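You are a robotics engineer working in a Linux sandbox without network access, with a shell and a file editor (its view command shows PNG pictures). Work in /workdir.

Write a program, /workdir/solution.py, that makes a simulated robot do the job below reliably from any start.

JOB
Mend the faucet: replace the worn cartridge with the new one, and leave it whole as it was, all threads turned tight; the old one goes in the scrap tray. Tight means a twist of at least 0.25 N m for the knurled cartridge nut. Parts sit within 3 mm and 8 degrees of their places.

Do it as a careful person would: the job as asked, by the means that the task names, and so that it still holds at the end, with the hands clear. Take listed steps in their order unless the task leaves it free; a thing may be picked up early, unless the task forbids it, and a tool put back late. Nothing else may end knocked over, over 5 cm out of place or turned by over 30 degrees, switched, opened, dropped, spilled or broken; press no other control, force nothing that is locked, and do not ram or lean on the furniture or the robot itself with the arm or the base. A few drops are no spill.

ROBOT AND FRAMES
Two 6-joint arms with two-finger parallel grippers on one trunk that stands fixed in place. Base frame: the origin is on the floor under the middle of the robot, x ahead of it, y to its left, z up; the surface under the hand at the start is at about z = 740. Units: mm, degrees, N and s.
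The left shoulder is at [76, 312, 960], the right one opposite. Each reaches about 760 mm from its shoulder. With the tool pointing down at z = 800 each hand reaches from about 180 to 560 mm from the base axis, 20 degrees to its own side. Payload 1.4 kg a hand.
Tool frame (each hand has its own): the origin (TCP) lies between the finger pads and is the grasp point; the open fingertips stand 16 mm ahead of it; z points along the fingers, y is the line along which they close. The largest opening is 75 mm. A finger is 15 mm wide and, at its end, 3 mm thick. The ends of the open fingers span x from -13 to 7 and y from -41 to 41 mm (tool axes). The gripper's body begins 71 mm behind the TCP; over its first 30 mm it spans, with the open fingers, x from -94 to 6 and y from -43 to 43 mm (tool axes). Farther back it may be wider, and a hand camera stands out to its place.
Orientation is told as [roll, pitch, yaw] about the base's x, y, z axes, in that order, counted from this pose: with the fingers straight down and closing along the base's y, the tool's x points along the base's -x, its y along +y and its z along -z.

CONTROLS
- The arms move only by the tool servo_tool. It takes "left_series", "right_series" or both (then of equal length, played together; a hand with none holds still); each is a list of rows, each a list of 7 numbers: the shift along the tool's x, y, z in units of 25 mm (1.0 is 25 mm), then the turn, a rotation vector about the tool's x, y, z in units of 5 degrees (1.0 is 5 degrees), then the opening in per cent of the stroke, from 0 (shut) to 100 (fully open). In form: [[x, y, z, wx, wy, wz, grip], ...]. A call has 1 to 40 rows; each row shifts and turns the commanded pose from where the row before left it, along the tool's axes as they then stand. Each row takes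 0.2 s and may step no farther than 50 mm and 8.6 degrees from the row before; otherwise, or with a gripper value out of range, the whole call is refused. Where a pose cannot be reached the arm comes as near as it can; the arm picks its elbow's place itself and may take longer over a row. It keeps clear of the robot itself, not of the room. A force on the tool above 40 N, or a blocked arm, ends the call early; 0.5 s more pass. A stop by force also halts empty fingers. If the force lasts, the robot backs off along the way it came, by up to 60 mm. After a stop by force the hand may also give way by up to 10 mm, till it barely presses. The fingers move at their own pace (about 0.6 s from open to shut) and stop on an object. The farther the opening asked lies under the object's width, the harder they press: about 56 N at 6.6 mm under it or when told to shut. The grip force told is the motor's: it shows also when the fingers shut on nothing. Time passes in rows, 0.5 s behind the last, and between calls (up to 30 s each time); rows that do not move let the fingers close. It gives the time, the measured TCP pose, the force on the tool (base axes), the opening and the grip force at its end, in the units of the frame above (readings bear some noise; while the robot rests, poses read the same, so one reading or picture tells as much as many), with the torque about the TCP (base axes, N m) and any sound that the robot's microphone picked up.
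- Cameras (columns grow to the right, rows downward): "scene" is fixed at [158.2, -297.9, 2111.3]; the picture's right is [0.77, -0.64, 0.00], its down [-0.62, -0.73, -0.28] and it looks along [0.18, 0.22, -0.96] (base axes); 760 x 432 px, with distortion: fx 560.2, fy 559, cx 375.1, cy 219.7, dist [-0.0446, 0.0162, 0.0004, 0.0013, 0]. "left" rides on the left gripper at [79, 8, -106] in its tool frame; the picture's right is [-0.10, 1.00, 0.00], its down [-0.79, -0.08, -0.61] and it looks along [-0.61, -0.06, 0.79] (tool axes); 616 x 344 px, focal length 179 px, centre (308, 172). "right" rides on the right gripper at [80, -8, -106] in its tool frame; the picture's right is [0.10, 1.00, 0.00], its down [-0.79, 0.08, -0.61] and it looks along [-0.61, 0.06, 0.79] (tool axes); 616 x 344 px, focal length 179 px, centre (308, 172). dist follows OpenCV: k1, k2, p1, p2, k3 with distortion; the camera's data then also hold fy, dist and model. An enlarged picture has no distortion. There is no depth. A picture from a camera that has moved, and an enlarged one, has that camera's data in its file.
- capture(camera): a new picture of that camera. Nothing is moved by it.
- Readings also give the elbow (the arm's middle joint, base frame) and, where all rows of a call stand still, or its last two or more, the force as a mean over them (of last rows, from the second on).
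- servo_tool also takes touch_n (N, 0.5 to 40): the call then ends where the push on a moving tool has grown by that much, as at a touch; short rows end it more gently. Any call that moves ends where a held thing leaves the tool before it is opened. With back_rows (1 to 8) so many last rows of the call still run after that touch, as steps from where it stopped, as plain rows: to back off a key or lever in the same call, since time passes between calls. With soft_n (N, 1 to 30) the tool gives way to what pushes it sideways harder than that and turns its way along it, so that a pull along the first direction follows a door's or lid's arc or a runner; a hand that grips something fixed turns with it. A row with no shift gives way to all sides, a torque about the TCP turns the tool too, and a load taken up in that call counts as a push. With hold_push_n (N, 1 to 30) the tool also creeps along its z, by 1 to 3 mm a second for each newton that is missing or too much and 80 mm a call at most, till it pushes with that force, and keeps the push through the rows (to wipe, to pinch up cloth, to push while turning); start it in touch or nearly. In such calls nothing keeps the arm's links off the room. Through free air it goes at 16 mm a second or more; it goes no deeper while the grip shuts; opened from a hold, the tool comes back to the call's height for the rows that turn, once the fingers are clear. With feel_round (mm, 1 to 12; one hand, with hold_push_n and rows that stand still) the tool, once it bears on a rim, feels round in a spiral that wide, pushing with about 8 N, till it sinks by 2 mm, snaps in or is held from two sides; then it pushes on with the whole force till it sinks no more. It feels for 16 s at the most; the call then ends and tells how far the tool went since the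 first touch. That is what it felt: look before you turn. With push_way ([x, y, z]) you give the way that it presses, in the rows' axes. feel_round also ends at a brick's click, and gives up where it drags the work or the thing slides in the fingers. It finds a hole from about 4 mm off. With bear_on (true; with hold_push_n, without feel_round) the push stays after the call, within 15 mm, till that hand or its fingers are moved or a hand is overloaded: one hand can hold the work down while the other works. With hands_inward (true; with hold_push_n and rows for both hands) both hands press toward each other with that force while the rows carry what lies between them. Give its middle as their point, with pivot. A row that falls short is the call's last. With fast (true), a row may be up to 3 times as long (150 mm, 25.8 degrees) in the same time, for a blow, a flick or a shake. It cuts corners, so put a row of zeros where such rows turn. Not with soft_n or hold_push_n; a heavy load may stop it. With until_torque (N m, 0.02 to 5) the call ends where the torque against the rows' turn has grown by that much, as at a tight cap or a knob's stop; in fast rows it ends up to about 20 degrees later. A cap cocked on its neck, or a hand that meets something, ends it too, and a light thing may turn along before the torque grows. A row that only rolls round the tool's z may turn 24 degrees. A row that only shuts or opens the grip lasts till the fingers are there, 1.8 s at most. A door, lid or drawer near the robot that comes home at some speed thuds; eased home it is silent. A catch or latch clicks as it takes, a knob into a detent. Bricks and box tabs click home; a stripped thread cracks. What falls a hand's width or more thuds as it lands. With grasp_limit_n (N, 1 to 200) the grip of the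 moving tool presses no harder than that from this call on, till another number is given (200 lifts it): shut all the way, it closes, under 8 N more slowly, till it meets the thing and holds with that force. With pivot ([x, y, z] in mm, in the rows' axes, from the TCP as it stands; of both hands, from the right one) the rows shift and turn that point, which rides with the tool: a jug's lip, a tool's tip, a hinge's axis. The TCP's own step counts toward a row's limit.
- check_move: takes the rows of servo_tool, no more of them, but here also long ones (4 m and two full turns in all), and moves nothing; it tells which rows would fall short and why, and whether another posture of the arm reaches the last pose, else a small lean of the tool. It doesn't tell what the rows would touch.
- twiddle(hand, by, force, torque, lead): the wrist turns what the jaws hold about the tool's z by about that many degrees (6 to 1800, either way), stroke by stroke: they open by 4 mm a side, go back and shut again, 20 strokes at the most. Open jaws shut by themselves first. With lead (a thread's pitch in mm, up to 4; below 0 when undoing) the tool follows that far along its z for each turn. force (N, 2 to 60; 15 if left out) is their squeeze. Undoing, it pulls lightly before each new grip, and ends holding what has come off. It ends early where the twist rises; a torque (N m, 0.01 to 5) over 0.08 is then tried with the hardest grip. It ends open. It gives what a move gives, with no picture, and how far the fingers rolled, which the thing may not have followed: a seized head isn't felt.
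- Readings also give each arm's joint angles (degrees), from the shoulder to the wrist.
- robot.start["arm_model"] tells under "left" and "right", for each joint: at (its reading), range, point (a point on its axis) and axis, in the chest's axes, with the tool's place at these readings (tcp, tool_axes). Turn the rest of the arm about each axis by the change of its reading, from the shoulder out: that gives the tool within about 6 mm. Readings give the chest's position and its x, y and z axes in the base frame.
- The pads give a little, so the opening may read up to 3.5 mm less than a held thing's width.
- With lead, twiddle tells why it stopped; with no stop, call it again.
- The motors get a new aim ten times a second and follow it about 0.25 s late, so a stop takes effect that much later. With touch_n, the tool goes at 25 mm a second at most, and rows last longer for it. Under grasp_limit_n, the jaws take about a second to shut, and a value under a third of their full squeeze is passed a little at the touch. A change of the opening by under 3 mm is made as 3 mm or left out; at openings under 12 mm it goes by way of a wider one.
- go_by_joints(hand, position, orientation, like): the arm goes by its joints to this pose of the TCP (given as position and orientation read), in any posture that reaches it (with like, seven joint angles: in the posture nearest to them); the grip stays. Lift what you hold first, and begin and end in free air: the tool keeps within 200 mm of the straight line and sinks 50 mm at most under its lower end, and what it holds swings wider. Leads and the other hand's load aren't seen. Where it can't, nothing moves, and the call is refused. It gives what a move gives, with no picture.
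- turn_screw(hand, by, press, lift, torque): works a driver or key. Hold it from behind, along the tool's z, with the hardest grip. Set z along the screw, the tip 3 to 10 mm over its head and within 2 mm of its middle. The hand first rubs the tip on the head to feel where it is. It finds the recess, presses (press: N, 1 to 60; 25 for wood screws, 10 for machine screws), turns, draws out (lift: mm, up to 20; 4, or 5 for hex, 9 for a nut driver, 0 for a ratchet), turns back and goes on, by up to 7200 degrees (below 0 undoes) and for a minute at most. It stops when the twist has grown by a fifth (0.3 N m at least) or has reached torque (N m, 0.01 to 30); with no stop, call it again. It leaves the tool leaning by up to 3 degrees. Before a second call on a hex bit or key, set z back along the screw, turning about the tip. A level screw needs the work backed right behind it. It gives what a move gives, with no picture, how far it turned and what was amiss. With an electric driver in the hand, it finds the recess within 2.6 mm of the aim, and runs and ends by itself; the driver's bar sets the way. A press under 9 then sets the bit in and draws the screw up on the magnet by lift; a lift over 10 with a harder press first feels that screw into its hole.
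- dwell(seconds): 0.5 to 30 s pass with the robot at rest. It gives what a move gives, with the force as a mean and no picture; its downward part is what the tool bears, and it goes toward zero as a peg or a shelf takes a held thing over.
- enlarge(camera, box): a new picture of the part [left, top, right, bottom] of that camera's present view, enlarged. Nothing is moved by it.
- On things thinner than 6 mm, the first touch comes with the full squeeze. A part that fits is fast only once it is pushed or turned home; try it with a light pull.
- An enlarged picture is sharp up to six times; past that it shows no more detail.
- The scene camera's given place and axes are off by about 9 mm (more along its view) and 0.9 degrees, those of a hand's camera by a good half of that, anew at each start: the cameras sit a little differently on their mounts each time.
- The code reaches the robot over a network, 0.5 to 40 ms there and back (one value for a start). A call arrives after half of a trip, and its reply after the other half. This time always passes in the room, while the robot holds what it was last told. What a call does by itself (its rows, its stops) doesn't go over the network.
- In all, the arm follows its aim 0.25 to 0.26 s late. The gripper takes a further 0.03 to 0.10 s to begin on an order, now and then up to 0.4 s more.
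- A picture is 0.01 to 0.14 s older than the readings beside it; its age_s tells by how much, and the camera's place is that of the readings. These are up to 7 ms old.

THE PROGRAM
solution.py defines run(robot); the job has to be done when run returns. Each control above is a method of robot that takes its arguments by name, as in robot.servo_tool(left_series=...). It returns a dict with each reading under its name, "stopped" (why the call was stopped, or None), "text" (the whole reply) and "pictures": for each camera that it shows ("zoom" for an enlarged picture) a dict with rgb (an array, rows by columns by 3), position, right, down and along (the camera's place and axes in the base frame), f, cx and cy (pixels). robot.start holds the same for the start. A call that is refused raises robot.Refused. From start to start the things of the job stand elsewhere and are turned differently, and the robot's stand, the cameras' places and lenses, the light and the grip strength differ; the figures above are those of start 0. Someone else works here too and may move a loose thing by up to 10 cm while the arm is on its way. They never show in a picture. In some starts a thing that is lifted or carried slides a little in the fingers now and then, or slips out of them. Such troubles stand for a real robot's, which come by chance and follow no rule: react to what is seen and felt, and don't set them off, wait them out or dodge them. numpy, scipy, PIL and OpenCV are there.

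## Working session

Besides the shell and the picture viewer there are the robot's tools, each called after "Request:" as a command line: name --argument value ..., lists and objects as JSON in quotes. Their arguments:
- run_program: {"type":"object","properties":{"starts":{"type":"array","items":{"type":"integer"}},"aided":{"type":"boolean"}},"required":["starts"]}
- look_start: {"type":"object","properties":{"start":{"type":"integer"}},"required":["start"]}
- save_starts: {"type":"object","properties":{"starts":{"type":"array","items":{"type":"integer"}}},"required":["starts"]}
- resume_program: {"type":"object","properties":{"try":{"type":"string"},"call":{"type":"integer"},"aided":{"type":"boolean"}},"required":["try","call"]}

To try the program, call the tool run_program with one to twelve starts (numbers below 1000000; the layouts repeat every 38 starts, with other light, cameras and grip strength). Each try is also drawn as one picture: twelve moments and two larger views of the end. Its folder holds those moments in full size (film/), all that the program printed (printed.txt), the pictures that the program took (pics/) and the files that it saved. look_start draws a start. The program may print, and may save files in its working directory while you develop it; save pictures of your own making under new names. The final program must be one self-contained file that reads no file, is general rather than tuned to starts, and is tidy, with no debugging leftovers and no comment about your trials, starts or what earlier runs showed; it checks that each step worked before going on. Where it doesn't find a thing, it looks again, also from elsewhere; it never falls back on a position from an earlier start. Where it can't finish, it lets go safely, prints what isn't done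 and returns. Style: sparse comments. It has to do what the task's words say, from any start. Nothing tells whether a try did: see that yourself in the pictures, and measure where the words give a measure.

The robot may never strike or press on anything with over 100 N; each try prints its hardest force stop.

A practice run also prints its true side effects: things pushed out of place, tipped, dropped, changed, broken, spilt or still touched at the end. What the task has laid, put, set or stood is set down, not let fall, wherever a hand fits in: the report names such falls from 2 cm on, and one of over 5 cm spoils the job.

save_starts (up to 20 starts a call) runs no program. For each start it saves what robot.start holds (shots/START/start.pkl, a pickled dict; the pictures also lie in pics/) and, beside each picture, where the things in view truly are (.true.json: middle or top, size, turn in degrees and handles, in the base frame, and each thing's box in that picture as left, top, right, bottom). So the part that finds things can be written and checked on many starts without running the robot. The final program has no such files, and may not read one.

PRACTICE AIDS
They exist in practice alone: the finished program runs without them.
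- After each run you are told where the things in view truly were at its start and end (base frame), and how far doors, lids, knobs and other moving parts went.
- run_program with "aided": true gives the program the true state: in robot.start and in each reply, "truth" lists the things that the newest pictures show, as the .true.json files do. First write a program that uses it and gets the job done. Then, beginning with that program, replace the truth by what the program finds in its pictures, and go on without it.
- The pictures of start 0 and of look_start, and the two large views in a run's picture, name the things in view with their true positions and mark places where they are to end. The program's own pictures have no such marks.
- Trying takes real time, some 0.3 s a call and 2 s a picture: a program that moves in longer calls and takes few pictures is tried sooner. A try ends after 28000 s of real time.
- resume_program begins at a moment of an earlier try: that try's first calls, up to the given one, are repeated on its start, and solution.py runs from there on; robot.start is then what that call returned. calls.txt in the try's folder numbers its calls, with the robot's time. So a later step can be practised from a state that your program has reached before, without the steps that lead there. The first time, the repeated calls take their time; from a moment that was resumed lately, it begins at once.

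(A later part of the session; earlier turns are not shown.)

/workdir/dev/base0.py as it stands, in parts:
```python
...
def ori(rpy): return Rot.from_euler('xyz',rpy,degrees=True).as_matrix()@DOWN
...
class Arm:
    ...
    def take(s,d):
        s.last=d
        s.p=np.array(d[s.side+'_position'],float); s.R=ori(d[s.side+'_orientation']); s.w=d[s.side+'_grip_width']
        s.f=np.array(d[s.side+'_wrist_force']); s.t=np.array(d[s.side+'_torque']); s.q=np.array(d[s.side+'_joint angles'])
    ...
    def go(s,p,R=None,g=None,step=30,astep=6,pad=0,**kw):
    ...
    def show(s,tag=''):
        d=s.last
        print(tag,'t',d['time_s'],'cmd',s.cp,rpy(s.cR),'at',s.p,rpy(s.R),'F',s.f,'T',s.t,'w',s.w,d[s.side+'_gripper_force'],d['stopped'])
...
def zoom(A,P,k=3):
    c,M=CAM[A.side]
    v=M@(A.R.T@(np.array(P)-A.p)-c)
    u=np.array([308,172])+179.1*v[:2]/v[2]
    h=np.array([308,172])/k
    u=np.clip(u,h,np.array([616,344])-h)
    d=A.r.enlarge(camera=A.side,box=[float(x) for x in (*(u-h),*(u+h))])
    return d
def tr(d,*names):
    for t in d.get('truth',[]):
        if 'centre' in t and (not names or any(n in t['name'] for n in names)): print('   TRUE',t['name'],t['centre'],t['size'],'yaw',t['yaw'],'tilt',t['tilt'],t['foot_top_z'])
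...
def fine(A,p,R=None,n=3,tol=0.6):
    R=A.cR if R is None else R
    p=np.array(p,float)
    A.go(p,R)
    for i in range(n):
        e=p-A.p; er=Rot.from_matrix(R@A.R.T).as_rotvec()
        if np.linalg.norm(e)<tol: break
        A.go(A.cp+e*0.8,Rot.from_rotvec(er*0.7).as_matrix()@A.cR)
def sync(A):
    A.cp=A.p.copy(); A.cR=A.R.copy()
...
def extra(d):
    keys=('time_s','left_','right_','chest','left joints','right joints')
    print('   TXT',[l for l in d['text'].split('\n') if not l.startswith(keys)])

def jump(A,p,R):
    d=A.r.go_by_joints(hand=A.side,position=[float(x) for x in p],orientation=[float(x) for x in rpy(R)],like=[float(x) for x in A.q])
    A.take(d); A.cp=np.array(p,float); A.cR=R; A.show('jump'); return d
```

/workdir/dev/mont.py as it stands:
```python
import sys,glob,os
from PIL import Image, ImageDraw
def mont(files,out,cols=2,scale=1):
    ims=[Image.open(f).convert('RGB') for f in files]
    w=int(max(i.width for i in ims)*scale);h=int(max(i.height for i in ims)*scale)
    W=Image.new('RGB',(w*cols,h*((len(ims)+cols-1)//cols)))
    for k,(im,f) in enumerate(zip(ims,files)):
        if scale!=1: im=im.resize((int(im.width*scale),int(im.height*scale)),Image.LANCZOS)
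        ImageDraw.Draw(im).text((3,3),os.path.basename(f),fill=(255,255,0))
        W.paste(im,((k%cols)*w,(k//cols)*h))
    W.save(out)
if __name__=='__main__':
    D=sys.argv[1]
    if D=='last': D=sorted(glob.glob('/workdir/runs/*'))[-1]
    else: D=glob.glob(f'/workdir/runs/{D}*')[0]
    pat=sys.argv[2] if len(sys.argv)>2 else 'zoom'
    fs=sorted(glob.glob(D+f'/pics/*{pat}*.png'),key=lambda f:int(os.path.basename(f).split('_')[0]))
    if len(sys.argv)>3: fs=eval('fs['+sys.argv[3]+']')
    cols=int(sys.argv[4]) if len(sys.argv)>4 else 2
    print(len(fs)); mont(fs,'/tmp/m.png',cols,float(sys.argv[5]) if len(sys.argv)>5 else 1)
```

Request:
resume_program --try "008_start5" --call 15 --aided true

```text
start 5: the program ran to its end; ended at 36 s after 20 calls; force stops 0; side effects: mixer lever is still touched; picture: runs/009_start5/film.png
truly, at the start (base frame, mm): new cartridge middle [315.0, 111.0, 778.0], turned 149.0 degrees; heat limit ring middle [425.0, 230.0, 848.0], turned -180.0 degrees; faucet lever middle [425.0, 266.0, 872.0], turned -180.0 degrees; faucet dome middle [425.0, 230.0, 842.0], turned -180.0 degrees; scrap tray top [453.0, -28.0, 744.0], turned -166.0 degrees; bleach cup middle [180.0, 240.0, 756.0], turned -82.0 degrees; scrap tray middle [453.0, -28.0, 751.0], turned -166.0 degrees; cup cover middle [240.0, 40.0, 749.0], turned -86.0 degrees
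truly, at the end (base frame, mm): new cartridge middle [315.0, 111.0, 778.0], turned 149.0 degrees; heat limit ring middle [425.0, 230.0, 848.0], turned -180.0 degrees; faucet lever middle [420.0, 266.0, 891.0], turned -180.0 degrees; faucet dome middle [425.0, 230.0, 842.0], turned -180.0 degrees; worn cartridge middle [425.0, 231.0, 840.0], turned -180.0 degrees; scrap tray top [453.0, -28.0, 744.0], turned -166.0 degrees; scrap tray middle [453.0, -28.0, 751.0], turned -166.0 degrees; cup cover middle [240.0, 40.0, 749.0], turned -86.0 degrees; bleach cup middle [180.0, 240.0, 756.0], turned -82.0 degrees; leaflet middle [796.0, 102.0, 873.0], turned -74.0 degrees
.  92.3] at [424.2 230.3 903.3] [-0.3  0.1 92.2] F [-0.9 -0.1 -0.9] T [ 0.01 -0.02 -0.05] w 52.9 0.1 None
   TXT []
 t 25.8 cmd [425. 230. 878.] [-0.5  0.  92.3] at [426.8 230.1 883.1] [-1.1  0.2 92.2] F [1.4 0.1 1.3] T [ 0.02  0.03 -0.01] w 52.9 0.1 None
 t 26.6 cmd [425. 230. 878.] [-0.5  0.  92.3] at [426.7 230.  883. ] [-1.1  0.2 92.2] F [-1.  -0.5  1.5] T [-0.02  0.05 -0.01] w 52.9 0.2 None
 t 27.3 cmd [423.64 230.   874.  ] [-0.08 -0.14 92.37] at [425.3 229.8 878.4] [-0.6  0.1 92.1] F [0.7 1.2 1.3] T [-0.01  0.03  0.  ] w 52.9 0.0 None
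 t 28.3 cmd [423.64 230.   874.  ] [-0.08 -0.14 92.37] at [427.  230.3 877.4] [-1.   0.1 92.3] F [ 0.1 -0.1  1.5] T [0.01 0.02 0.  ] w 29.4 55.9 None
   TXT []
 t 29.3 cmd [423.64 230.   879.  ] [-0.08 -0.14 92.37] at [425.8 230.1 877.7] [-0.8  0.1 92.2] F [-1.1  1.  -1. ] T [ 0.   -0.04 -0.01] w 29.4 56.1 None
   TXT []
 t 30.2 cmd [423.64 230.   884.  ] [-0.08 -0.14 92.37] at [425.4 230.1 880.4] [-0.5  0.1 92.2] F [-1.6  0.6 -2.1] T [-0.02 -0.04 -0.02] w 29.4 55.8 None
   TXT []
 t 31.1 cmd [423.64 230.   889.  ] [-0.08 -0.14 92.37] at [425.4 230.1 883.1] [-0.3  0.1 92.2] F [-0.8  0.2 -2.3] T [-0.02 -0.03 -0.02] w 29.4 56.3 None
   TXT []
 t 32.1 cmd [423.64 230.   894.  ] [-0.08 -0.14 92.37] at [425.4 230.4 886.7] [-0.1  0.  92.3] F [ 0.2  0.  -2. ] T [-0.02 -0.05 -0.01] w 29.4 55.2 None
   TXT []
 t 33.0 cmd [423.64 230.   899.  ] [-0.08 -0.14 92.37] at [425.5 229.9 891.1] [ 0.1  0.  92.2] F [-0.1  0.8 -1.5] T [-0.02 -0.06 -0.03] w 29.4 56.4 None
   TXT []
 t 33.9 cmd [423.64 230.   904.  ] [-0.08 -0.14 92.37] at [421.  230.2 895.5] [ 0.9 -0.1 92.2] F [-0.4  0.4 -1.6] T [ 0.01 -0.04 -0.01] w 29.4 56.0 None
   TXT []
 t 34.9 cmd [423.64 230.   909.  ] [-0.08 -0.14 92.37] at [421.3 230.1 901.2] [ 1.  -0.1 92.2] F [ 0.1 -0.2 -1.8] T [-0.04 -0.02 -0.01] w 30.0 0.2 None
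   TXT []
 t 35.8 cmd [423.64 230.   914.  ] [-0.08 -0.14 92.37] at [421.7 230.1 905.6] [ 1.  -0.1 92.2] F [-0.5 -0.2 -2.6] T [ 0.02 -0.03 -0.01] w 29.4 55.9 None
   TXT []
   TRUE heat limit ring [425.0, 230.0, 848.0] [32.0, 32.0, 11.0] yaw -180.0 tilt 0 [843.0, 854.0]
   TRUE faucet lever [420.0, 266.0, 891.0] [30.0, 101.0, 24.0] yaw -180.0 tilt 8 [872.0, 910.0]
   TRUE knurled cartridge nut [425.0, 230.0, 835.0] [47.0, 47.0, 15.0] yaw -180.0 tilt 0 [828.0, 843.0]
   TRUE faucet dome [425.0, 230.0, 842.0] [53.0, 53.0, 32.0] yaw -180.0 tilt 0 [826.0, 858.0]
   TRUE worn cartridge [425.0, 231.0, 840.0] [35.0, 38.0, 76.0] yaw -180.0 tilt 0 [802.0, 878.0]
```

```bash
cd /workdir; python3 dev/mont.py last zoom; head -12 $(ls -d runs/* | tail -1)/printed.txt
```

```text
6
{'stopped': None, 'text': 'every row is in reach', 'every row is in reach': '', 'truth': [{'name': 'new cartridge', 'centre': [315.0, 111.0, 778.0], 'size': [35.0, 38.0, 76.0], 'yaw': 149.0, 'tilt': 0, 'foot_top_z': [740.0, 816.0]}, {'name': 'heat limit ring', 'centre': [425.0, 230.0, 848.0], 'size': [32.0, 32.0, 11.0], 'yaw': -180.0, 'tilt': 0, 'foot_top_z': [843.0, 854.0]}, {'name': 'faucet lever', 'centre': [425.0, 266.0, 872.0], 'size': [30.0, 101.0, 24.0], 'yaw': -180.0, 'tilt': 3, 'foot_top_z': [858.0, 887.0]}, {'name': 'faucet dome', 'centre': [425.0, 230.0, 842.0], 'size': [53.0, 53.0, 32.0], 'yaw': -180.0, 'tilt': 0, 'foot_top_z': [826.0, 858.0]}, {'name': 'worn cartridge', 'centre': [425.0, 231.0, 840.0], 'size': [35.0, 38.0, 76.0], 'yaw': -180.0, 'tilt': 0, 'foot_top_z': [802.0, 878.0]}, {'name': 'scrap tray', 'top': [453.0, -28.0, 744.0], 'size': [120.0, 90.0], 'yaw': -166.0}, {'name': 'scrap tray', 'centre': [453.0, -28.0, 751.0], 'size': [130.0, 100.0, 22.0], 'yaw': -166.0, 'tilt': 0, 'foot_top_z':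 [740.0, 762.0]}, {'name': 'cup cover', 'centre': [240.0, 40.0, 749.0], 'size': [140.0, 53.0, 18.0], 'yaw': -86.0, 'tilt': 0, 'foot_top_z': [740.0, 758.0]}, {'name': 'bleach cup', 'centre': [180.0, 240.0, 756.0], 'size': [56.0, 53.0, 32.0], 'yaw': -82.0, 'tilt': 0, 'foot_top_z': [740.0, 772.0]}, {'name': 'leaflet', 'centre': [796.0, 102.0, 873.0], 'size': [420.0, 193.0, 265.0], 'yaw': -74.0, 'tilt': 0, 'foot_top_z': [740.0, 1005.0]}], 'pictures': {}}
{'stopped': None, 'text': 'left hand would fall short: row 1 (row 1: joint 4 at its end (1 is at the shoulder); short by 133.0 mm and 0.0 degrees; no clear posture reaches the last pose from here; it does with the tool turned by [1.0, -30.0, 0.0] degrees about the base axes)', 'left hand would fall short': 'row 1 (row 1: joint 4 at its end (1 is at the shoulder); short by 133.0 mm and 0.0 degrees; no clear posture reaches the last pose from here; it does with the tool turned by [1.0, -30.0, 0.0] degrees about the base axes)', 'truth': [{'name': 'new cartridge', 'centre': [315.0, 111.0, 778.0], 'size': [35.0, 38.0, 76.0], 'yaw': 149.0, 'tilt': 0, 'foot_top_z': [740.0, 816.0]}, {'name': 'heat limit ring', 'centre': [425.0, 230.0, 848.0], 'size': [32.0, 32.0, 11.0], 'yaw': -180.0, 'tilt': 0, 'foot_top_z': [843.0, 854.0]}, {'name': 'faucet lever', 'centre': [425.0, 266.0, 872.0], 'size': [30.0, 101.0, 24.0], 'yaw': -180.0, 'tilt': 3, 'foot_top_z': [858.0, 887.0]}, {'name': 'faucet dome', 'centre': [425.0, 230.0, 842.0], 'size': [53.0, 53.0, 32.0], 'yaw': -180.0, 'tilt': 0, 'foot_top_z': [826.0, 858.0]}, {'name': 'worn cartridge', 'centre': [425.0, 231.0, 840.0], 'size': [35.0, 38.0, 76.0], 'yaw': -180.0, 'tilt': 0, 'foot_top_z': [802.0, 878.0]}, {'name': 'scrap tray', 'top': [453.0, -28.0, 744.0], 'size': [120.0, 90.0], 'yaw': -166.0},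 {'name': 'scrap tray', 'centre': [453.0, -28.0, 751.0], 'size': [130.0, 100.0, 22.0], 'yaw': -166.0, 'tilt': 0, 'foot_top_z': [740.0, 762.0]}, {'name': 'cup cover', 'centre': [240.0, 40.0, 749.0], 'size': [140.0, 53.0, 18.0], 'yaw': -86.0, 'tilt': 0, 'foot_top_z': [740.0, 758.0]}, {'name': 'bleach cup', 'centre': [180.0, 240.0, 756.0], 'size': [56.0, 53.0, 32.0], 'yaw': -82.0, 'tilt': 0, 'foot_top_z': [740.0, 772.0]}, {'name': 'leaflet', 'centre': [796.0, 102.0, 873.0], 'size': [420.0, 193.0, 265.0], 'yaw': -74.0, 'tilt': 0, 'foot_top_z': [740.0, 1005.0]}], 'pictures': {}}
jump t 24.3 cmd [425. 230. 905.] [-0.5  0.  92.3] at [424.2 230.3 903.3] [-0.3  0.1 92.2] F [-0.9 -0.1 -0.9] T [ 0.01 -0.02 -0.05] w 52.9 0.1 None
   TXT []
 t 25.8 cmd [425. 230. 878.] [-0.5  0.  92.3] at [426.8 230.1 883.1] [-1.1  0.2 92.2] F [1.4 0.1 1.3] T [ 0.02  0.03 -0.01] w 52.9 0.1 None
 t 26.6 cmd [425. 230. 878.] [-0.5  0.  92.3] at [426.7 230.  883. ] [-1.1  0.2 92.2] F [-1.  -0.5  1.5] T [-0.02  0.05 -0.01] w 52.9 0.2 None
 t 27.3 cmd [423.64 230.   874.  ] [-0.08 -0.14 92.37] at [425.3 229.8 878.4] [-0.6  0.1 92.1] F [0.7 1.2 1.3] T [-0.01  0.03  0.  ] w 52.9 0.0 None
 t 28.3 cmd [423.64 230.   874.  ] [-0.08 -0.14 92.37] at [427.  230.3 877.4] [-1.   0.1 92.3] F [ 0.1 -0.1  1.5] T [0.01 0.02 0.  ] w 29.4 55.9 None
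   TXT []
 t 29.3 cmd [423.64 230.   879.  ] [-0.08 -0.14 92.37] at [425.8 230.1 877.7] [-0.8  0.1 92.2] F [-1.1  1.  -1. ] T [ 0.   -0.04 -0.01] w 29.4 56.1 None
   TXT []
 t 30.2 cmd [423.64 230.   884.  ] [-0.08 -0.14 92.37] at [425.4 230.1 880.4] [-0.5  0.1 92.2] F [-1.6  0.6 -2.1] T [-0.02 -0.04 -0.02] w 29.4 55.8 None
```

View /tmp/m.png

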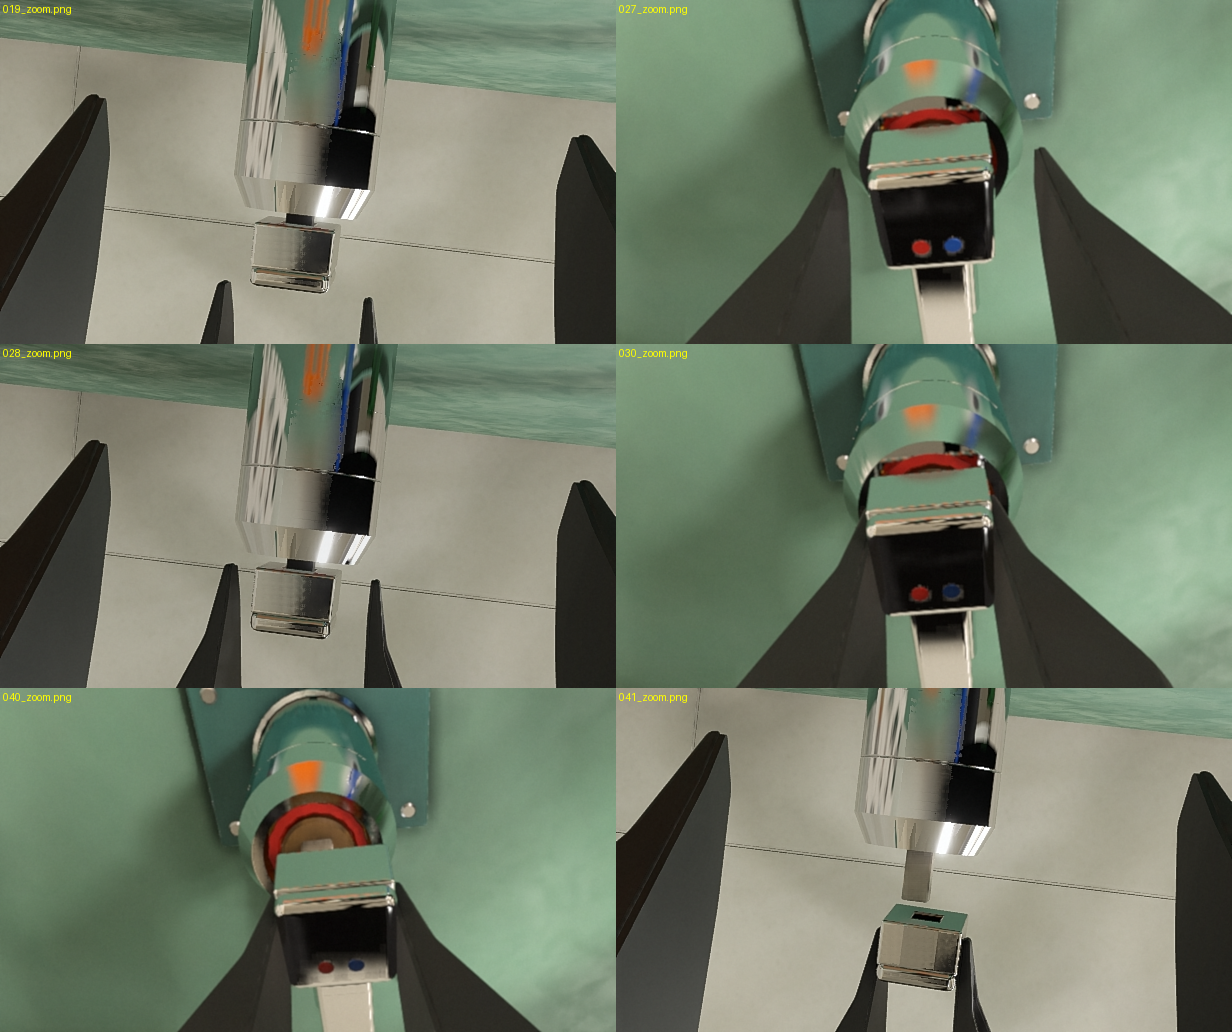

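```bash
cd /workdir; cat dev/base0.py > solution.py; cat >> solution.py <<'E'
def run(robot):
    L=Arm(robot,'left'); Rr=Arm(robot,'right')
    F=np.array([425,230,0.])
    R=ori([-0.5,0,92.3])
    jump(L,F+[0,0,920],R)
    L.go([400,380,920]); L.go([400,380,790])
    d=L.go([400,380,740],step=3,touch_n=4); tr(d,'lever')
    sync(L)
    d=zoom(L,L.p,3); tr(d,'lever')
    L.go(L.cp,g=70,pad=2)
    L.go(L.cp+[0,0,50])
    d=zoom(L,[400,380,750],3); tr(d,'lever')
    L.go(L.cp+[0,0,100],g=100)
    R=ori([-0.5,0,45])
    jump(L,F+[0,0,910],R)
    zoom(L,F+[0,0,830],3)
    L.go(F+[0,0,848],step=6)
    fine(L,F+[0,0,846],R)
    zoom(L,F+[0,0,840],3)
    zoom(Rr,F+[0,0,840],5)
    d=L.go(L.cp,g=0); extra(d)
    for i in range(4):
        d=L.go(L.cp+[0,0,8],step=4); tr(d,'dome')
    d=zoom(L,F+[0,0,850],3); tr(d,'faucet','ring','worn','nut')
    zoom(Rr,F+[0,0,840],5)
E
```

```text
(no output)
```

Request:
resume_program --try "009_start5" --call 35 --aided true

```text
start 5: the program ran to its end; ended at 59 s after 25 calls; force stops 0; side effects: mixer dome is still touched; picture: runs/010_start5/film.png
truly, at the start (base frame, mm): new cartridge middle [315.0, 111.0, 778.0], turned 149.0 degrees; heat limit ring middle [425.0, 230.0, 848.0], turned -180.0 degrees; faucet lever middle [425.0, 266.0, 872.0], turned -180.0 degrees; faucet dome middle [425.0, 230.0, 842.0], turned -180.0 degrees; scrap tray top [453.0, -28.0, 744.0], turned -166.0 degrees; bleach cup middle [180.0, 240.0, 756.0], turned -82.0 degrees; scrap tray middle [453.0, -28.0, 751.0], turned -166.0 degrees; cup cover middle [240.0, 40.0, 749.0], turned -86.0 degrees
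truly, at the end (base frame, mm): new cartridge middle [315.0, 111.0, 778.0], turned 149.0 degrees; heat limit ring middle [425.0, 230.0, 848.0], turned -180.0 degrees; faucet lever middle [402.0, 412.0, 752.0], turned -180.0 degrees; knurled cartridge nut middle [425.0, 230.0, 835.0], turned -180.0 degrees; faucet dome middle [422.0, 230.0, 867.0], turned 180.0 degrees; worn cartridge middle [425.0, 231.0, 840.0], turned -180.0 degrees; scrap tray middle [453.0, -28.0, 751.0], turned -166.0 degrees; cup cover middle [240.0, 40.0, 749.0], turned -86.0 degrees; bleach cup middle [180.0, 240.0, 756.0], turned -82.0 degrees; leaflet middle [796.0, 102.0, 873.0], turned -74.0 degrees
 48.2 cmd [425. 230. 910.] [-0.5  0.  45. ] at [424.6 231.  910.6] [-0.8 -0.4 45.8] F [-0.2  0.3 -0.9] T [ 0.   -0.03  0.01] w 74.5 0.1 None
 t 51.0 cmd [425. 230. 848.] [-0.5  0.  45. ] at [427.5 229.7 854.2] [-1.2 -0.6 45.2] F [-1.2 -0.1  0.7] T [0.   0.02 0.02] w 74.5 0.1 None
 t 51.7 cmd [425. 230. 846.] [-0.5  0.  45. ] at [427.9 229.8 852.1] [-1.2 -0.7 45.2] F [ 0.7 -0.4  1.2] T [0.   0.06 0.04] w 74.5 0.0 None
 t 52.4 cmd [422.68 230.16 841.12] [-0.01  0.49 44.87] at [425.9 229.8 846.3] [-0.7 -0.2 45. ] F [1.5 0.2 1.7] T [-0.01  0.05 -0.01] w 74.5 0.1 None
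 t 53.2 cmd [421.96 230.32 840.88] [ 0.13  0.63 44.87] at [422.3 230.7 842.8] [ 0.2  0.5 45.1] F [-5.7 -0.2  0.5] T [ 0.01 -0.04 -0.01] w 74.5 0.0 None
 t 53.9 cmd [424.12 229.76 843.44] [-0.36  0.28 44.79] at [423.2 230.1 842.8] [-0.   0.4 45. ] F [ 0.5  1.2 -0.4] T [0.05 0.02 0.06] w 74.5 0.0 None
 t 55.4 cmd [424.12 229.76 843.44] [-0.36  0.28 44.79] at [424.6 229.3 842.9] [-0.5  0.4 45.1] F [-1.1  0.2 -0.3] T [0.02 0.   0.03] w 52.4 55.7 None
   TXT []
 t 56.4 cmd [424.12 229.76 851.44] [-0.36  0.28 44.79] at [423.7 229.  843.5] [-0.3  0.6 45. ] F [-1.9  0.8 -5. ] T [0.   0.   0.04] w 52.4 55.6 None
   TRUE faucet dome [425.0, 230.0, 842.0] [53.0, 53.0, 32.0] yaw 180.0 tilt 0 [826.0, 858.0]
 t 57.3 cmd [424.12 229.76 859.44] [-0.36  0.28 44.79] at [423.5 229.2 843.9] [-0.3  0.6 45.1] F [-4.  -1.1 -8.2] T [-0.01  0.06  0.02] w 52.4 55.9 None
   TRUE faucet dome [425.0, 230.0, 842.0] [53.0, 53.0, 32.0] yaw 180.0 tilt 0 [826.0, 858.0]
 t 58.2 cmd [424.12 229.76 867.44] [-0.36  0.28 44.79] at [423.8 229.5 862. ] [-0.1  0.7 45.1] F [-1.5 -0.8 -1.4] T [-0.04 -0.03  0.03] w 52.4 56.0 None
   TRUE faucet dome [424.0, 230.0, 861.0] [53.0, 53.0, 32.0] yaw 180.0 tilt 0 [844.0, 877.0]
 t 59.1 cmd [424.12 229.76 875.44] [-0.36  0.28 44.79] at [421.9 229.4 868. ] [ 0.4  1.2 45.1] F [ 0.  -0.7 -2.2] T [-0.02 -0.03  0.02] w 52.4 55.9 None
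   TRUE faucet dome [422.0, 230.0, 867.0] [53.0, 53.0, 32.0] yaw 180.0 tilt 1 [850.0, 883.0]
   TRUE heat limit ring [425.0, 230.0, 848.0] [32.0, 32.0, 11.0] yaw -180.0 tilt 0 [843.0, 854.0]
   TRUE faucet lever [402.0, 412.0, 752.0] [30.0, 101.0, 24.0] yaw -180.0 tilt 0 [740.0, 764.0]
   TRUE knurled cartridge nut [425.0, 230.0, 835.0] [47.0, 47.0, 15.0] yaw -180.0 tilt 0 [828.0, 843.0]
   TRUE faucet dome [422.0, 230.0, 867.0] [53.0, 53.0, 32.0] yaw 180.0 tilt 1 [850.0, 883.0]
   TRUE worn cartridge [425.0, 231.0, 840.0] [35.0, 38.0, 76.0] yaw -180.0 tilt 0 [802.0, 878.0]
```

```bash
cd /workdir; python3 dev/mont.py last zoom 1:; head -14 $(ls -d runs/* | tail -1)/printed.txt
```

```text
7
jump t 36.6 cmd [425. 230. 920.] [-0.5  0.  92.3] at [422.7 230.2 911.8] [ 0.6 -0.1 92.3] F [-1.3  1.1 -2.3] T [-0.03 -0.04  0.02] w 29.4 55.9 None
 t 38.3 cmd [400. 380. 920.] [-0.5  0.  92.3] at [399.6 378.1 919. ] [-0.2 -0.4 92.3] F [-0.4 -0.2 -1.1] T [ 0.03 -0.03  0.04] w 29.4 56.3 None
 t 39.9 cmd [400. 380. 790.] [-0.5  0.  92.3] at [405.6 381.7 795.5] [-1.  -0.7 92.4] F [ 2.6 -0.4  0.9] T [-0.01  0.07  0.02] w 29.4 55.3 None
 t 43.5 cmd [400. 380. 740.] [-0.5  0.  92.3] at [403.1 380.7 755.8] [-0.8 -0.7 92.3] F [1.1 0.8 0.7] T [0.04 0.02 0.02] w 29.4 55.9 stopped in row 16 (left hand): the force on the tool changed by as much as was asked; the commanded pose now lies on the row's line, as far along as the tool got
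   TRUE faucet lever [402.0, 413.0, 751.0] [30.0, 101.0, 24.0] yaw -180.0 tilt 2 [737.0, 765.0]
   TRUE faucet lever [402.0, 413.0, 751.0] [30.0, 101.0, 24.0] yaw -180.0 tilt 2 [737.0, 765.0]
 t 44.9 cmd [403.1 380.7 755.8] [-0.8 -0.7 92.3] at [406.2 381.3 756.2] [-1.4 -0.8 92.4] F [ 0.  -0.3 -0.5] T [0.01 0.02 0.01] w 52.4 0.0 None
 t 45.8 cmd [403.1 380.7 805.8] [-0.8 -0.7 92.3] at [399.9 379.3 799.1] [-0.1 -0.4 92.4] F [ 0.1  0.2 -1.8] T [-0.01 -0.05  0.04] w 52.4 0.0 None
   TRUE faucet lever [402.0, 412.0, 752.0] [30.0, 101.0, 24.0] yaw -180.0 tilt 0 [740.0, 764.0]
 t 47.2 cmd [403.1 380.7 905.8] [-0.8 -0.7 92.3] at [400.8 379.7 900.3] [ 0.1 -0.3 92.5] F [-0.4 -0.7 -1.7] T [ 0.02 -0.05  0.03] w 74.5 0.1 None
jump t 48.2 cmd [425. 230. 910.] [-0.5  0.  45. ] at [424.6 231.  910.6] [-0.8 -0.4 45.8] F [-0.2  0.3 -0.9] T [ 0.   -0.03  0.01] w 74.5 0.1 None
 t 51.0 cmd [425. 230. 848.] [-0.5  0.  45. ] at [427.5 229.7 854.2] [-1.2 -0.6 45.2] F [-1.2 -0.1  0.7] T [0.   0.02 0.02] w 74.5 0.1 None
 t 51.7 cmd [425. 230. 846.] [-0.5  0.  45. ] at [427.9 229.8 852.1] [-1.2 -0.7 45.2] F [ 0.7 -0.4  1.2] T [0.   0.06 0.04] w 74.5 0.0 None
 t 52.4 cmd [422.68 230.16 841.12] [-0.01  0.49 44.87] at [425.9 229.8 846.3] [-0.7 -0.2 45. ] F [1.5 0.2 1.7] T [-0.01  0.05 -0.01] w 74.5 0.1 None
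```

View /tmp/m.png

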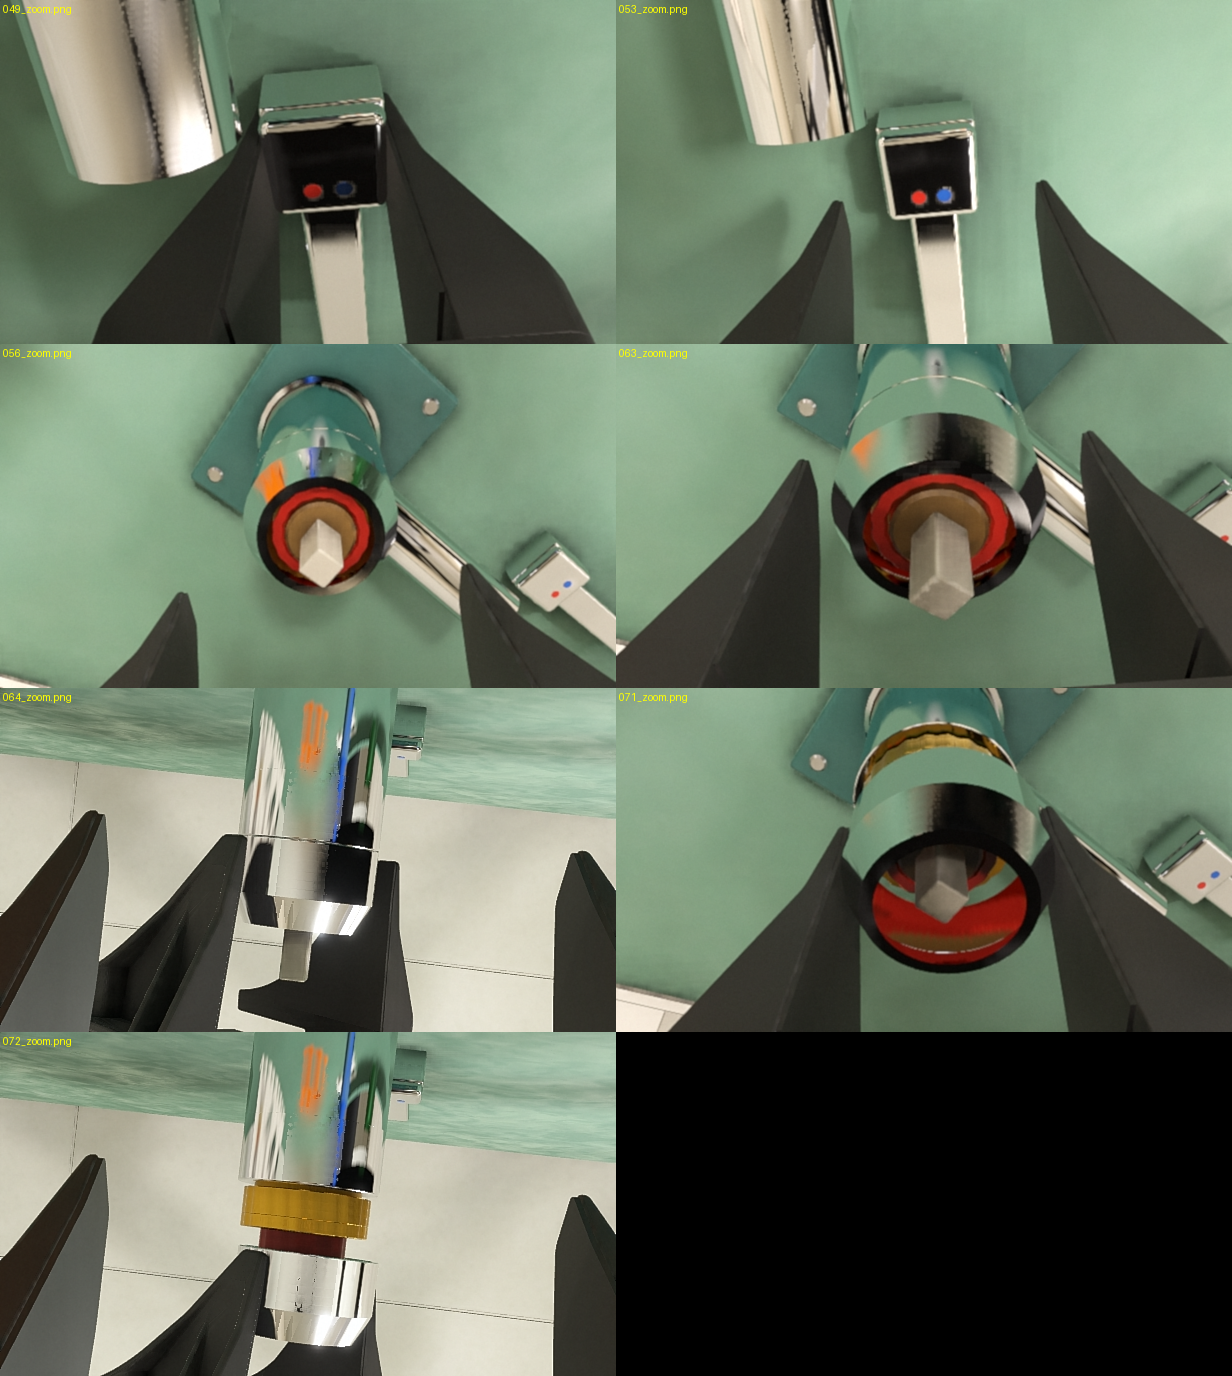

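```bash
cd /workdir; cat runs/010_start5/calls.txt | tail -1; cat dev/base0.py > solution.py; cat >> solution.py <<'E'
def put(L,xy,name):
    L.go([*xy,920]); L.go([*xy,790])
    d=L.go([*xy,740],step=3,touch_n=4); tr(d,name)
    sync(L)
    L.go(L.cp,g=min(100,L.w/.75+20),pad=2)
    L.go(L.cp+[0,0,50])
    d=zoom(L,[*xy,750],3); tr(d,name)
    L.go(L.cp+[0,0,100],g=100)
def run(robot):
    L=Arm(robot,'left'); Rr=Arm(robot,'right')
    F=np.array([425,230,0.])
    R=ori([-0.5,0,45])
    L.go(L.cp+[0,0,45]); jump(L,F+[0,0,920],R)
    zoom(L,F+[0,0,850],3)
    put(L,[310,340],'dome')
    jump(L,F+[0,0,910],R)
    zoom(L,F+[0,0,840],4)
    L.go(F+[0,0,863],step=6,g=70)
    fine(L,F+[0,0,861],R)
    zoom(L,F+[0,0,840],3)
    d=L.go(L.cp,g=0); extra(d)
    for i in range(4):
        d=L.go(L.cp+[0,0,8],step=4); tr(d,'ring')
    d=zoom(L,F+[0,0,850],3); tr(d,'faucet','ring','worn','nut')
    zoom(Rr,F+[0,0,840],5)
E
```

```text
60 59.2 s enlarge
```

Request:
resume_program --try "010_start5" --call 60 --aided true

```text
start 5: the program ran to its end; ended at 82 s after 24 calls; force stops 0; side effects: mixer limit is still touched; picture: runs/011_start5/film.png
truly, at the start (base frame, mm): new cartridge middle [315.0, 111.0, 778.0], turned 149.0 degrees; heat limit ring middle [425.0, 230.0, 848.0], turned -180.0 degrees; faucet lever middle [425.0, 266.0, 872.0], turned -180.0 degrees; faucet dome middle [425.0, 230.0, 842.0], turned -180.0 degrees; scrap tray top [453.0, -28.0, 744.0], turned -166.0 degrees; bleach cup middle [180.0, 240.0, 756.0], turned -82.0 degrees; scrap tray middle [453.0, -28.0, 751.0], turned -166.0 degrees; cup cover middle [240.0, 40.0, 749.0], turned -86.0 degrees
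truly, at the end (base frame, mm): new cartridge middle [315.0, 111.0, 778.0], turned 149.0 degrees; heat limit ring middle [420.0, 231.0, 866.0], turned 180.0 degrees; faucet lever middle [402.0, 412.0, 752.0], turned -180.0 degrees; knurled cartridge nut middle [425.0, 230.0, 835.0], turned 180.0 degrees; faucet dome middle [311.0, 341.0, 756.0], turned 180.0 degrees; worn cartridge middle [425.0, 231.0, 840.0], turned -180.0 degrees; scrap tray middle [453.0, -28.0, 751.0], turned -166.0 degrees; cup cover middle [240.0, 40.0, 749.0], turned -86.0 degrees; bleach cup middle [180.0, 240.0, 756.0], turned -82.0 degrees; leaflet middle [796.0, 102.0, 873.0], turned -74.0 degrees
[-0.4 -0.2 44.9] at [307.4 338.3 901.8] [ 0.1  0.7 44.9] F [-1.4  0.5 -2.8] T [ 0.03 -0.02 -0.03] w 75.1 0.1 None
jump t 72.4 cmd [425. 230. 910.] [-0.5  0.  45. ] at [424.2 231.3 911.7] [-1.  -0.1 44.7] F [-5.2  0.8 -1.3] T [-0.08  0.   -0.06] w 75.1 0.0 None
 t 74.6 cmd [425. 230. 863.] [-0.5  0.  45. ] at [426.1 230.3 868.3] [-1.2 -0.3 45. ] F [-2.7  0.8  1.2] T [-0.02  0.05  0.  ] w 52.9 0.0 None
 t 75.3 cmd [425. 230. 861.] [-0.5  0.  45. ] at [426.5 229.6 866.3] [-1.2 -0.3 44.9] F [-0.6  0.1  1.8] T [ 0.01  0.05 -0.01] w 52.9 0.1 None
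 t 76.1 cmd [423.8  230.32 856.76] [-0.01  0.21 45.07] at [425.5 230.3 862.5] [-0.8  0.1 44.9] F [-0.1  0.2  1.5] T [-0.01  0.01  0.  ] w 52.9 0.1 None
 t 76.8 cmd [423.4  230.08 855.56] [ 0.2   0.14 45.14] at [425.  229.7 861.3] [-0.6 -0.1 44.8] F [-0.1  0.3  1.2] T [ 0.    0.05 -0.01] w 52.9 0.0 None
 t 78.3 cmd [423.4  230.08 855.56] [ 0.2   0.14 45.14] at [425.7 230.1 861. ] [-0.7 -0.1 45.2] F [-1.6  0.6  2.7] T [ 0.02  0.02 -0.02] w 31.3 56.1 None
   TXT []
 t 79.3 cmd [423.4  230.08 863.56] [ 0.2   0.14 45.14] at [425.6 230.5 863.4] [-0.5  0.  45.3] F [ 0.9 -0.5 -0.1] T [ 0.01 -0.01 -0.02] w 31.3 55.9 None
   TRUE heat limit ring [425.0, 230.0, 851.0] [32.0, 32.0, 11.0] yaw 180.0 tilt 0 [845.0, 856.0]
 t 80.2 cmd [423.4  230.08 871.56] [ 0.2   0.14 45.14] at [424.7 229.6 866.7] [-0.3  0.2 45.2] F [-1.  -0.5 -1.5] T [-0.03 -0.02  0.01] w 31.3 55.9 None
   TRUE heat limit ring [425.0, 230.0, 853.0] [32.0, 32.0, 11.0] yaw 180.0 tilt 0 [848.0, 859.0]
 t 81.2 cmd [423.4  230.08 879.56] [ 0.2   0.14 45.14] at [424.6 229.5 871.1] [-0.1  0.4 45.2] F [-0.9  0.2 -1.3] T [ 0.   -0.05 -0.02] w 31.3 55.4 None
   TRUE heat limit ring [425.0, 230.0, 858.0] [32.0, 32.0, 11.0] yaw 180.0 tilt 0 [852.0, 863.0]
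 t 82.1 cmd [423.4  230.08 887.56] [ 0.2   0.14 45.14] at [420.5 229.7 880.1] [ 0.8  1.1 45.3] F [-0.9  0.6 -1.5] T [-0.01 -0.08  0.01] w 31.3 56.2 None
   TRUE heat limit ring [420.0, 231.0, 866.0] [32.0, 32.0, 11.0] yaw 180.0 tilt 2 [860.0, 872.0]
   TRUE heat limit ring [420.0, 231.0, 866.0] [32.0, 32.0, 11.0] yaw 180.0 tilt 2 [860.0, 872.0]
   TRUE faucet lever [402.0, 412.0, 752.0] [30.0, 101.0, 24.0] yaw -180.0 tilt 0 [740.0, 764.0]
   TRUE knurled cartridge nut [425.0, 230.0, 835.0] [47.0, 47.0, 15.0] yaw 180.0 tilt 0 [828.0, 843.0]
   TRUE faucet dome [311.0, 341.0, 756.0] [53.0, 53.0, 32.0] yaw 180.0 tilt 0 [740.0, 772.0]
   TRUE worn cartridge [425.0, 231.0, 840.0] [35.0, 38.0, 76.0] yaw -180.0 tilt 0 [802.0, 878.0]
```

```bash
cd /workdir; python3 dev/mont.py last zoom 1:; tail -1 $(ls -d runs/* | tail -1)/calls.txt
```

```text
6
84 82.2 s enlarge
```

View /tmp/m.png

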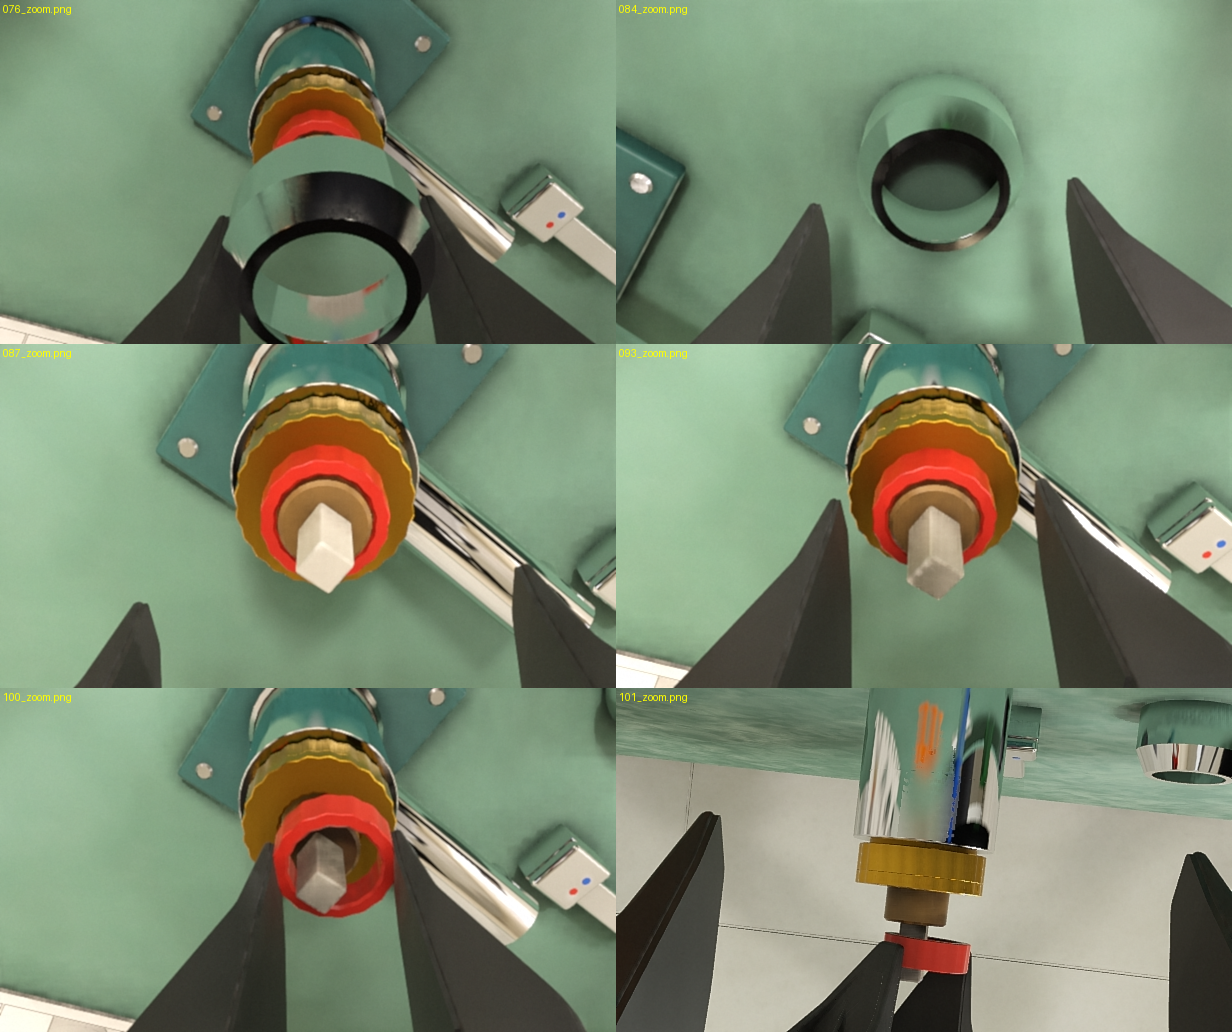

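```bash
cd /workdir; cat >> dev/base0.py <<'E'
def put(L,xy,name):
    L.go([*xy,920]); L.go([*xy,790])
    d=L.go([*xy,740],step=3,touch_n=4); tr(d,name)
    sync(L)
    L.go(L.cp,g=min(100,L.w/.75+20),pad=2)
    L.go(L.cp+[0,0,50])
    d=zoom(L,[*xy,750],3); tr(d,name)
    L.go(L.cp+[0,0,100],g=100)
E
cat dev/base0.py > solution.py; cat >> solution.py <<'E'
def run(robot):
    L=Arm(robot,'left'); Rr=Arm(robot,'right')
    F=np.array([425,230,0.])
    R=ori([-0.5,0,45])
    L.go(L.cp+[0,0,35]); jump(L,F+[0,0,920],R)
    zoom(L,F+[0,0,850],3)
    put(L,[310,250],'ring')
    jump(L,F+[0,0,910],R)
    zoom(L,F+[0,0,840],4)
    L.go(F+[0,0,847],step=6,g=90)
    fine(L,F+[0,0,845],R)
    zoom(L,F+[0,0,840],3)
    for i in range(6):
        d=robot.twiddle(hand='left',by=-180,force=40,lead=-1.5); L.take(d); L.show(); extra(d); tr(d,'nut')
        if i in (0,2): zoom(Rr,F+[0,0,840],5)
        if L.last['left_gripper_force']>3: break
    d=zoom(L,F+[0,0,850],3); tr(d,'faucet','ring','worn','nut')
    zoom(Rr,F+[0,0,840],5)
E
```

```text
(no output)
```

Request:
resume_program --try "011_start5" --call 84 --aided true

```text
start 5: the program ran to its end; ended at 261 s after 24 calls; force stops 0; side effects: none; picture: runs/012_start5/film.png
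truly, at the start (base frame, mm): new cartridge middle [315.0, 111.0, 778.0], turned 149.0 degrees; heat limit ring middle [425.0, 230.0, 848.0], turned -180.0 degrees; faucet lever middle [425.0, 266.0, 872.0], turned -180.0 degrees; faucet dome middle [425.0, 230.0, 842.0], turned -180.0 degrees; scrap tray top [453.0, -28.0, 744.0], turned -166.0 degrees; bleach cup middle [180.0, 240.0, 756.0], turned -82.0 degrees; scrap tray middle [453.0, -28.0, 751.0], turned -166.0 degrees; cup cover middle [240.0, 40.0, 749.0], turned -86.0 degrees
truly, at the end (base frame, mm): new cartridge middle [315.0, 111.0, 778.0], turned 149.0 degrees; heat limit ring middle [312.0, 248.0, 745.0], turned 178.0 degrees; faucet lever middle [402.0, 412.0, 752.0], turned -180.0 degrees; knurled cartridge nut middle [425.0, 230.0, 836.0], turned -141.0 degrees; faucet dome middle [311.0, 341.0, 756.0], turned 180.0 degrees; worn cartridge middle [425.0, 231.0, 840.0], turned -179.0 degrees; scrap tray middle [453.0, -28.0, 751.0], turned -166.0 degrees; cup cover middle [240.0, 40.0, 749.0], turned -86.0 degrees; bleach cup middle [180.0, 240.0, 756.0], turned -82.0 degrees; leaflet middle [796.0, 102.0, 873.0], turned -74.0 degrees
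0.7 -1.7] T [ 0.05 -0.04  0.01] w 46.2 0.1 None
   TRUE heat limit ring [312.0, 248.0, 745.0] [32.0, 32.0, 11.0] yaw 178.0 tilt 0 [740.0, 751.0]
 t 93.9 cmd [313.2 248.  907.9] [-1.  -0.3 45.1] at [309.6 249.1 902. ] [ 0.2  0.6 45.2] F [-0.6  0.1 -1.8] T [ 0.01 -0.03  0.  ] w 75.1 0.1 None
jump t 95.0 cmd [425. 230. 910.] [-0.5  0.  45. ] at [423.8 231.9 911.7] [-0.7 -0.1 45. ] F [-7.1  1.8 -1.8] T [-0.01 -0.03  0.  ] w 75.1 0.2 None
 t 97.8 cmd [425. 230. 847.] [-0.5  0.  45. ] at [427.9 230.  853.9] [-1.2 -0.5 44.9] F [1.5 0.2 1.5] T [ 0.    0.1  -0.02] w 68.0 0.0 None
 t 98.6 cmd [425. 230. 845.] [-0.5  0.  45. ] at [427.2 230.1 851. ] [-1.  -0.4 44.9] F [-1.8  0.7  1.5] T [0.01 0.04 0.01] w 68.0 0.1 None
 t 99.3 cmd [423.24 229.92 840.2 ] [-0.15  0.28 45.07] at [426.  230.1 846.9] [-0.7 -0.1 44.9] F [ 3.  -0.5  1.1] T [-0.03  0.03  0.02] w 68.0 0.0 None
 t 100.0 cmd [422.44 229.84 838.68] [-0.01  0.35 45.14] at [424.7 230.3 844.8] [-0.6 -0.1 44.9] F [1.  0.2 1.5] T [0.02 0.07 0.  ] w 68.0 0.0 None
 t 160.0 cmd [422.44 229.84 838.68] [-0.01  0.35 45.14] at [426.8 233.9 823.8] [ -0.4   1.  113.9] F [ 1.8 -0.4  1.6] T [-0.03  0.07  0.01] w 75.1 0.0 None
   TXT ['fingers rolled: -43.0', 'strokes: 4']
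   TRUE knurled cartridge nut [425.0, 230.0, 836.0] [47.0, 47.0, 15.0] yaw -141.0 tilt 0 [828.0, 843.0]
 t 232.7 cmd [422.44 229.84 838.68] [-0.01  0.35 45.14] at [426.  232.7 818. ] [ 1.7 -1.  93.9] F [ 2.5 -1.  -0.4] T [-0.03 -0.06 -0.03] w 75.1 0.1 None
   TXT ['fingers rolled: -2.0', 'strokes: 3']
   TRUE knurled cartridge nut [425.0, 230.0, 836.0] [47.0, 47.0, 15.0] yaw -141.0 tilt 0 [828.0, 843.0]
 t 261.3 cmd [422.44 229.84 838.68] [-0.01  0.35 45.14] at [425.6 232.6 814.1] [  1.9  -1.  102.8] F [-1.2  0.2 -0.2] T [-0.04 -0.56  0.  ] w 54.3 32.7 the arm has no room for the strokes
   TXT ['fingers rolled: -3.0', 'strokes: 3', 'stopped: the arm has no room for the strokes']
   TRUE knurled cartridge nut [425.0, 230.0, 836.0] [47.0, 47.0, 15.0] yaw -141.0 tilt 0 [828.0, 843.0]
   TRUE heat limit ring [312.0, 248.0, 745.0] [32.0, 32.0, 11.0] yaw 178.0 tilt 0 [740.0, 751.0]
   TRUE faucet lever [402.0, 412.0, 752.0] [30.0, 101.0, 24.0] yaw -180.0 tilt 0 [740.0, 764.0]
   TRUE knurled cartridge nut [425.0, 230.0, 836.0] [47.0, 47.0, 15.0] yaw -141.0 tilt 0 [828.0, 843.0]
   TRUE faucet dome [311.0, 341.0, 756.0] [53.0, 53.0, 32.0] yaw 180.0 tilt 0 [740.0, 772.0]
   TRUE worn cartridge [425.0, 231.0, 840.0] [35.0, 38.0, 76.0] yaw -179.0 tilt 0 [802.0, 878.0]
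```

```bash
cd /workdir; python3 dev/mont.py last zoom 1:; D=$(ls -d runs/* | tail -1); tail -14 $D/calls.txt; grep -A2 -B1 TXT $D/printed.txt
```

```text
8
95 95.0 s go_by_joints
96 95.0 s enlarge
97 97.8 s servo_tool
98 98.6 s servo_tool
99 99.3 s servo_tool
100 100.0 s servo_tool
101 100.1 s enlarge
102 160.0 s twiddle
103 160.1 s enlarge
104 232.7 s twiddle
105 261.3 s twiddle
106 261.3 s enlarge
107 261.3 s enlarge
108 261.4 s enlarge
 t 160.0 cmd [422.44 229.84 838.68] [-0.01  0.35 45.14] at [426.8 233.9 823.8] [ -0.4   1.  113.9] F [ 1.8 -0.4  1.6] T [-0.03  0.07  0.01] w 75.1 0.0 None
   TXT ['fingers rolled: -43.0', 'strokes: 4']
   TRUE knurled cartridge nut [425.0, 230.0, 836.0] [47.0, 47.0, 15.0] yaw -141.0 tilt 0 [828.0, 843.0]
 t 232.7 cmd [422.44 229.84 838.68] [-0.01  0.35 45.14] at [426.  232.7 818. ] [ 1.7 -1.  93.9] F [ 2.5 -1.  -0.4] T [-0.03 -0.06 -0.03] w 75.1 0.1 None
   TXT ['fingers rolled: -2.0', 'strokes: 3']
   TRUE knurled cartridge nut [425.0, 230.0, 836.0] [47.0, 47.0, 15.0] yaw -141.0 tilt 0 [828.0, 843.0]
 t 261.3 cmd [422.44 229.84 838.68] [-0.01  0.35 45.14] at [425.6 232.6 814.1] [  1.9  -1.  102.8] F [-1.2  0.2 -0.2] T [-0.04 -0.56  0.  ] w 54.3 32.7 the arm has no room for the strokes
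   TXT ['fingers rolled: -3.0', 'strokes: 3', 'stopped: the arm has no room for the strokes']
   TRUE knurled cartridge nut [425.0, 230.0, 836.0] [47.0, 47.0, 15.0] yaw -141.0 tilt 0 [828.0, 843.0]
   TRUE heat limit ring [312.0, 248.0, 745.0] [32.0, 32.0, 11.0] yaw 178.0 tilt 0 [740.0, 751.0]
```

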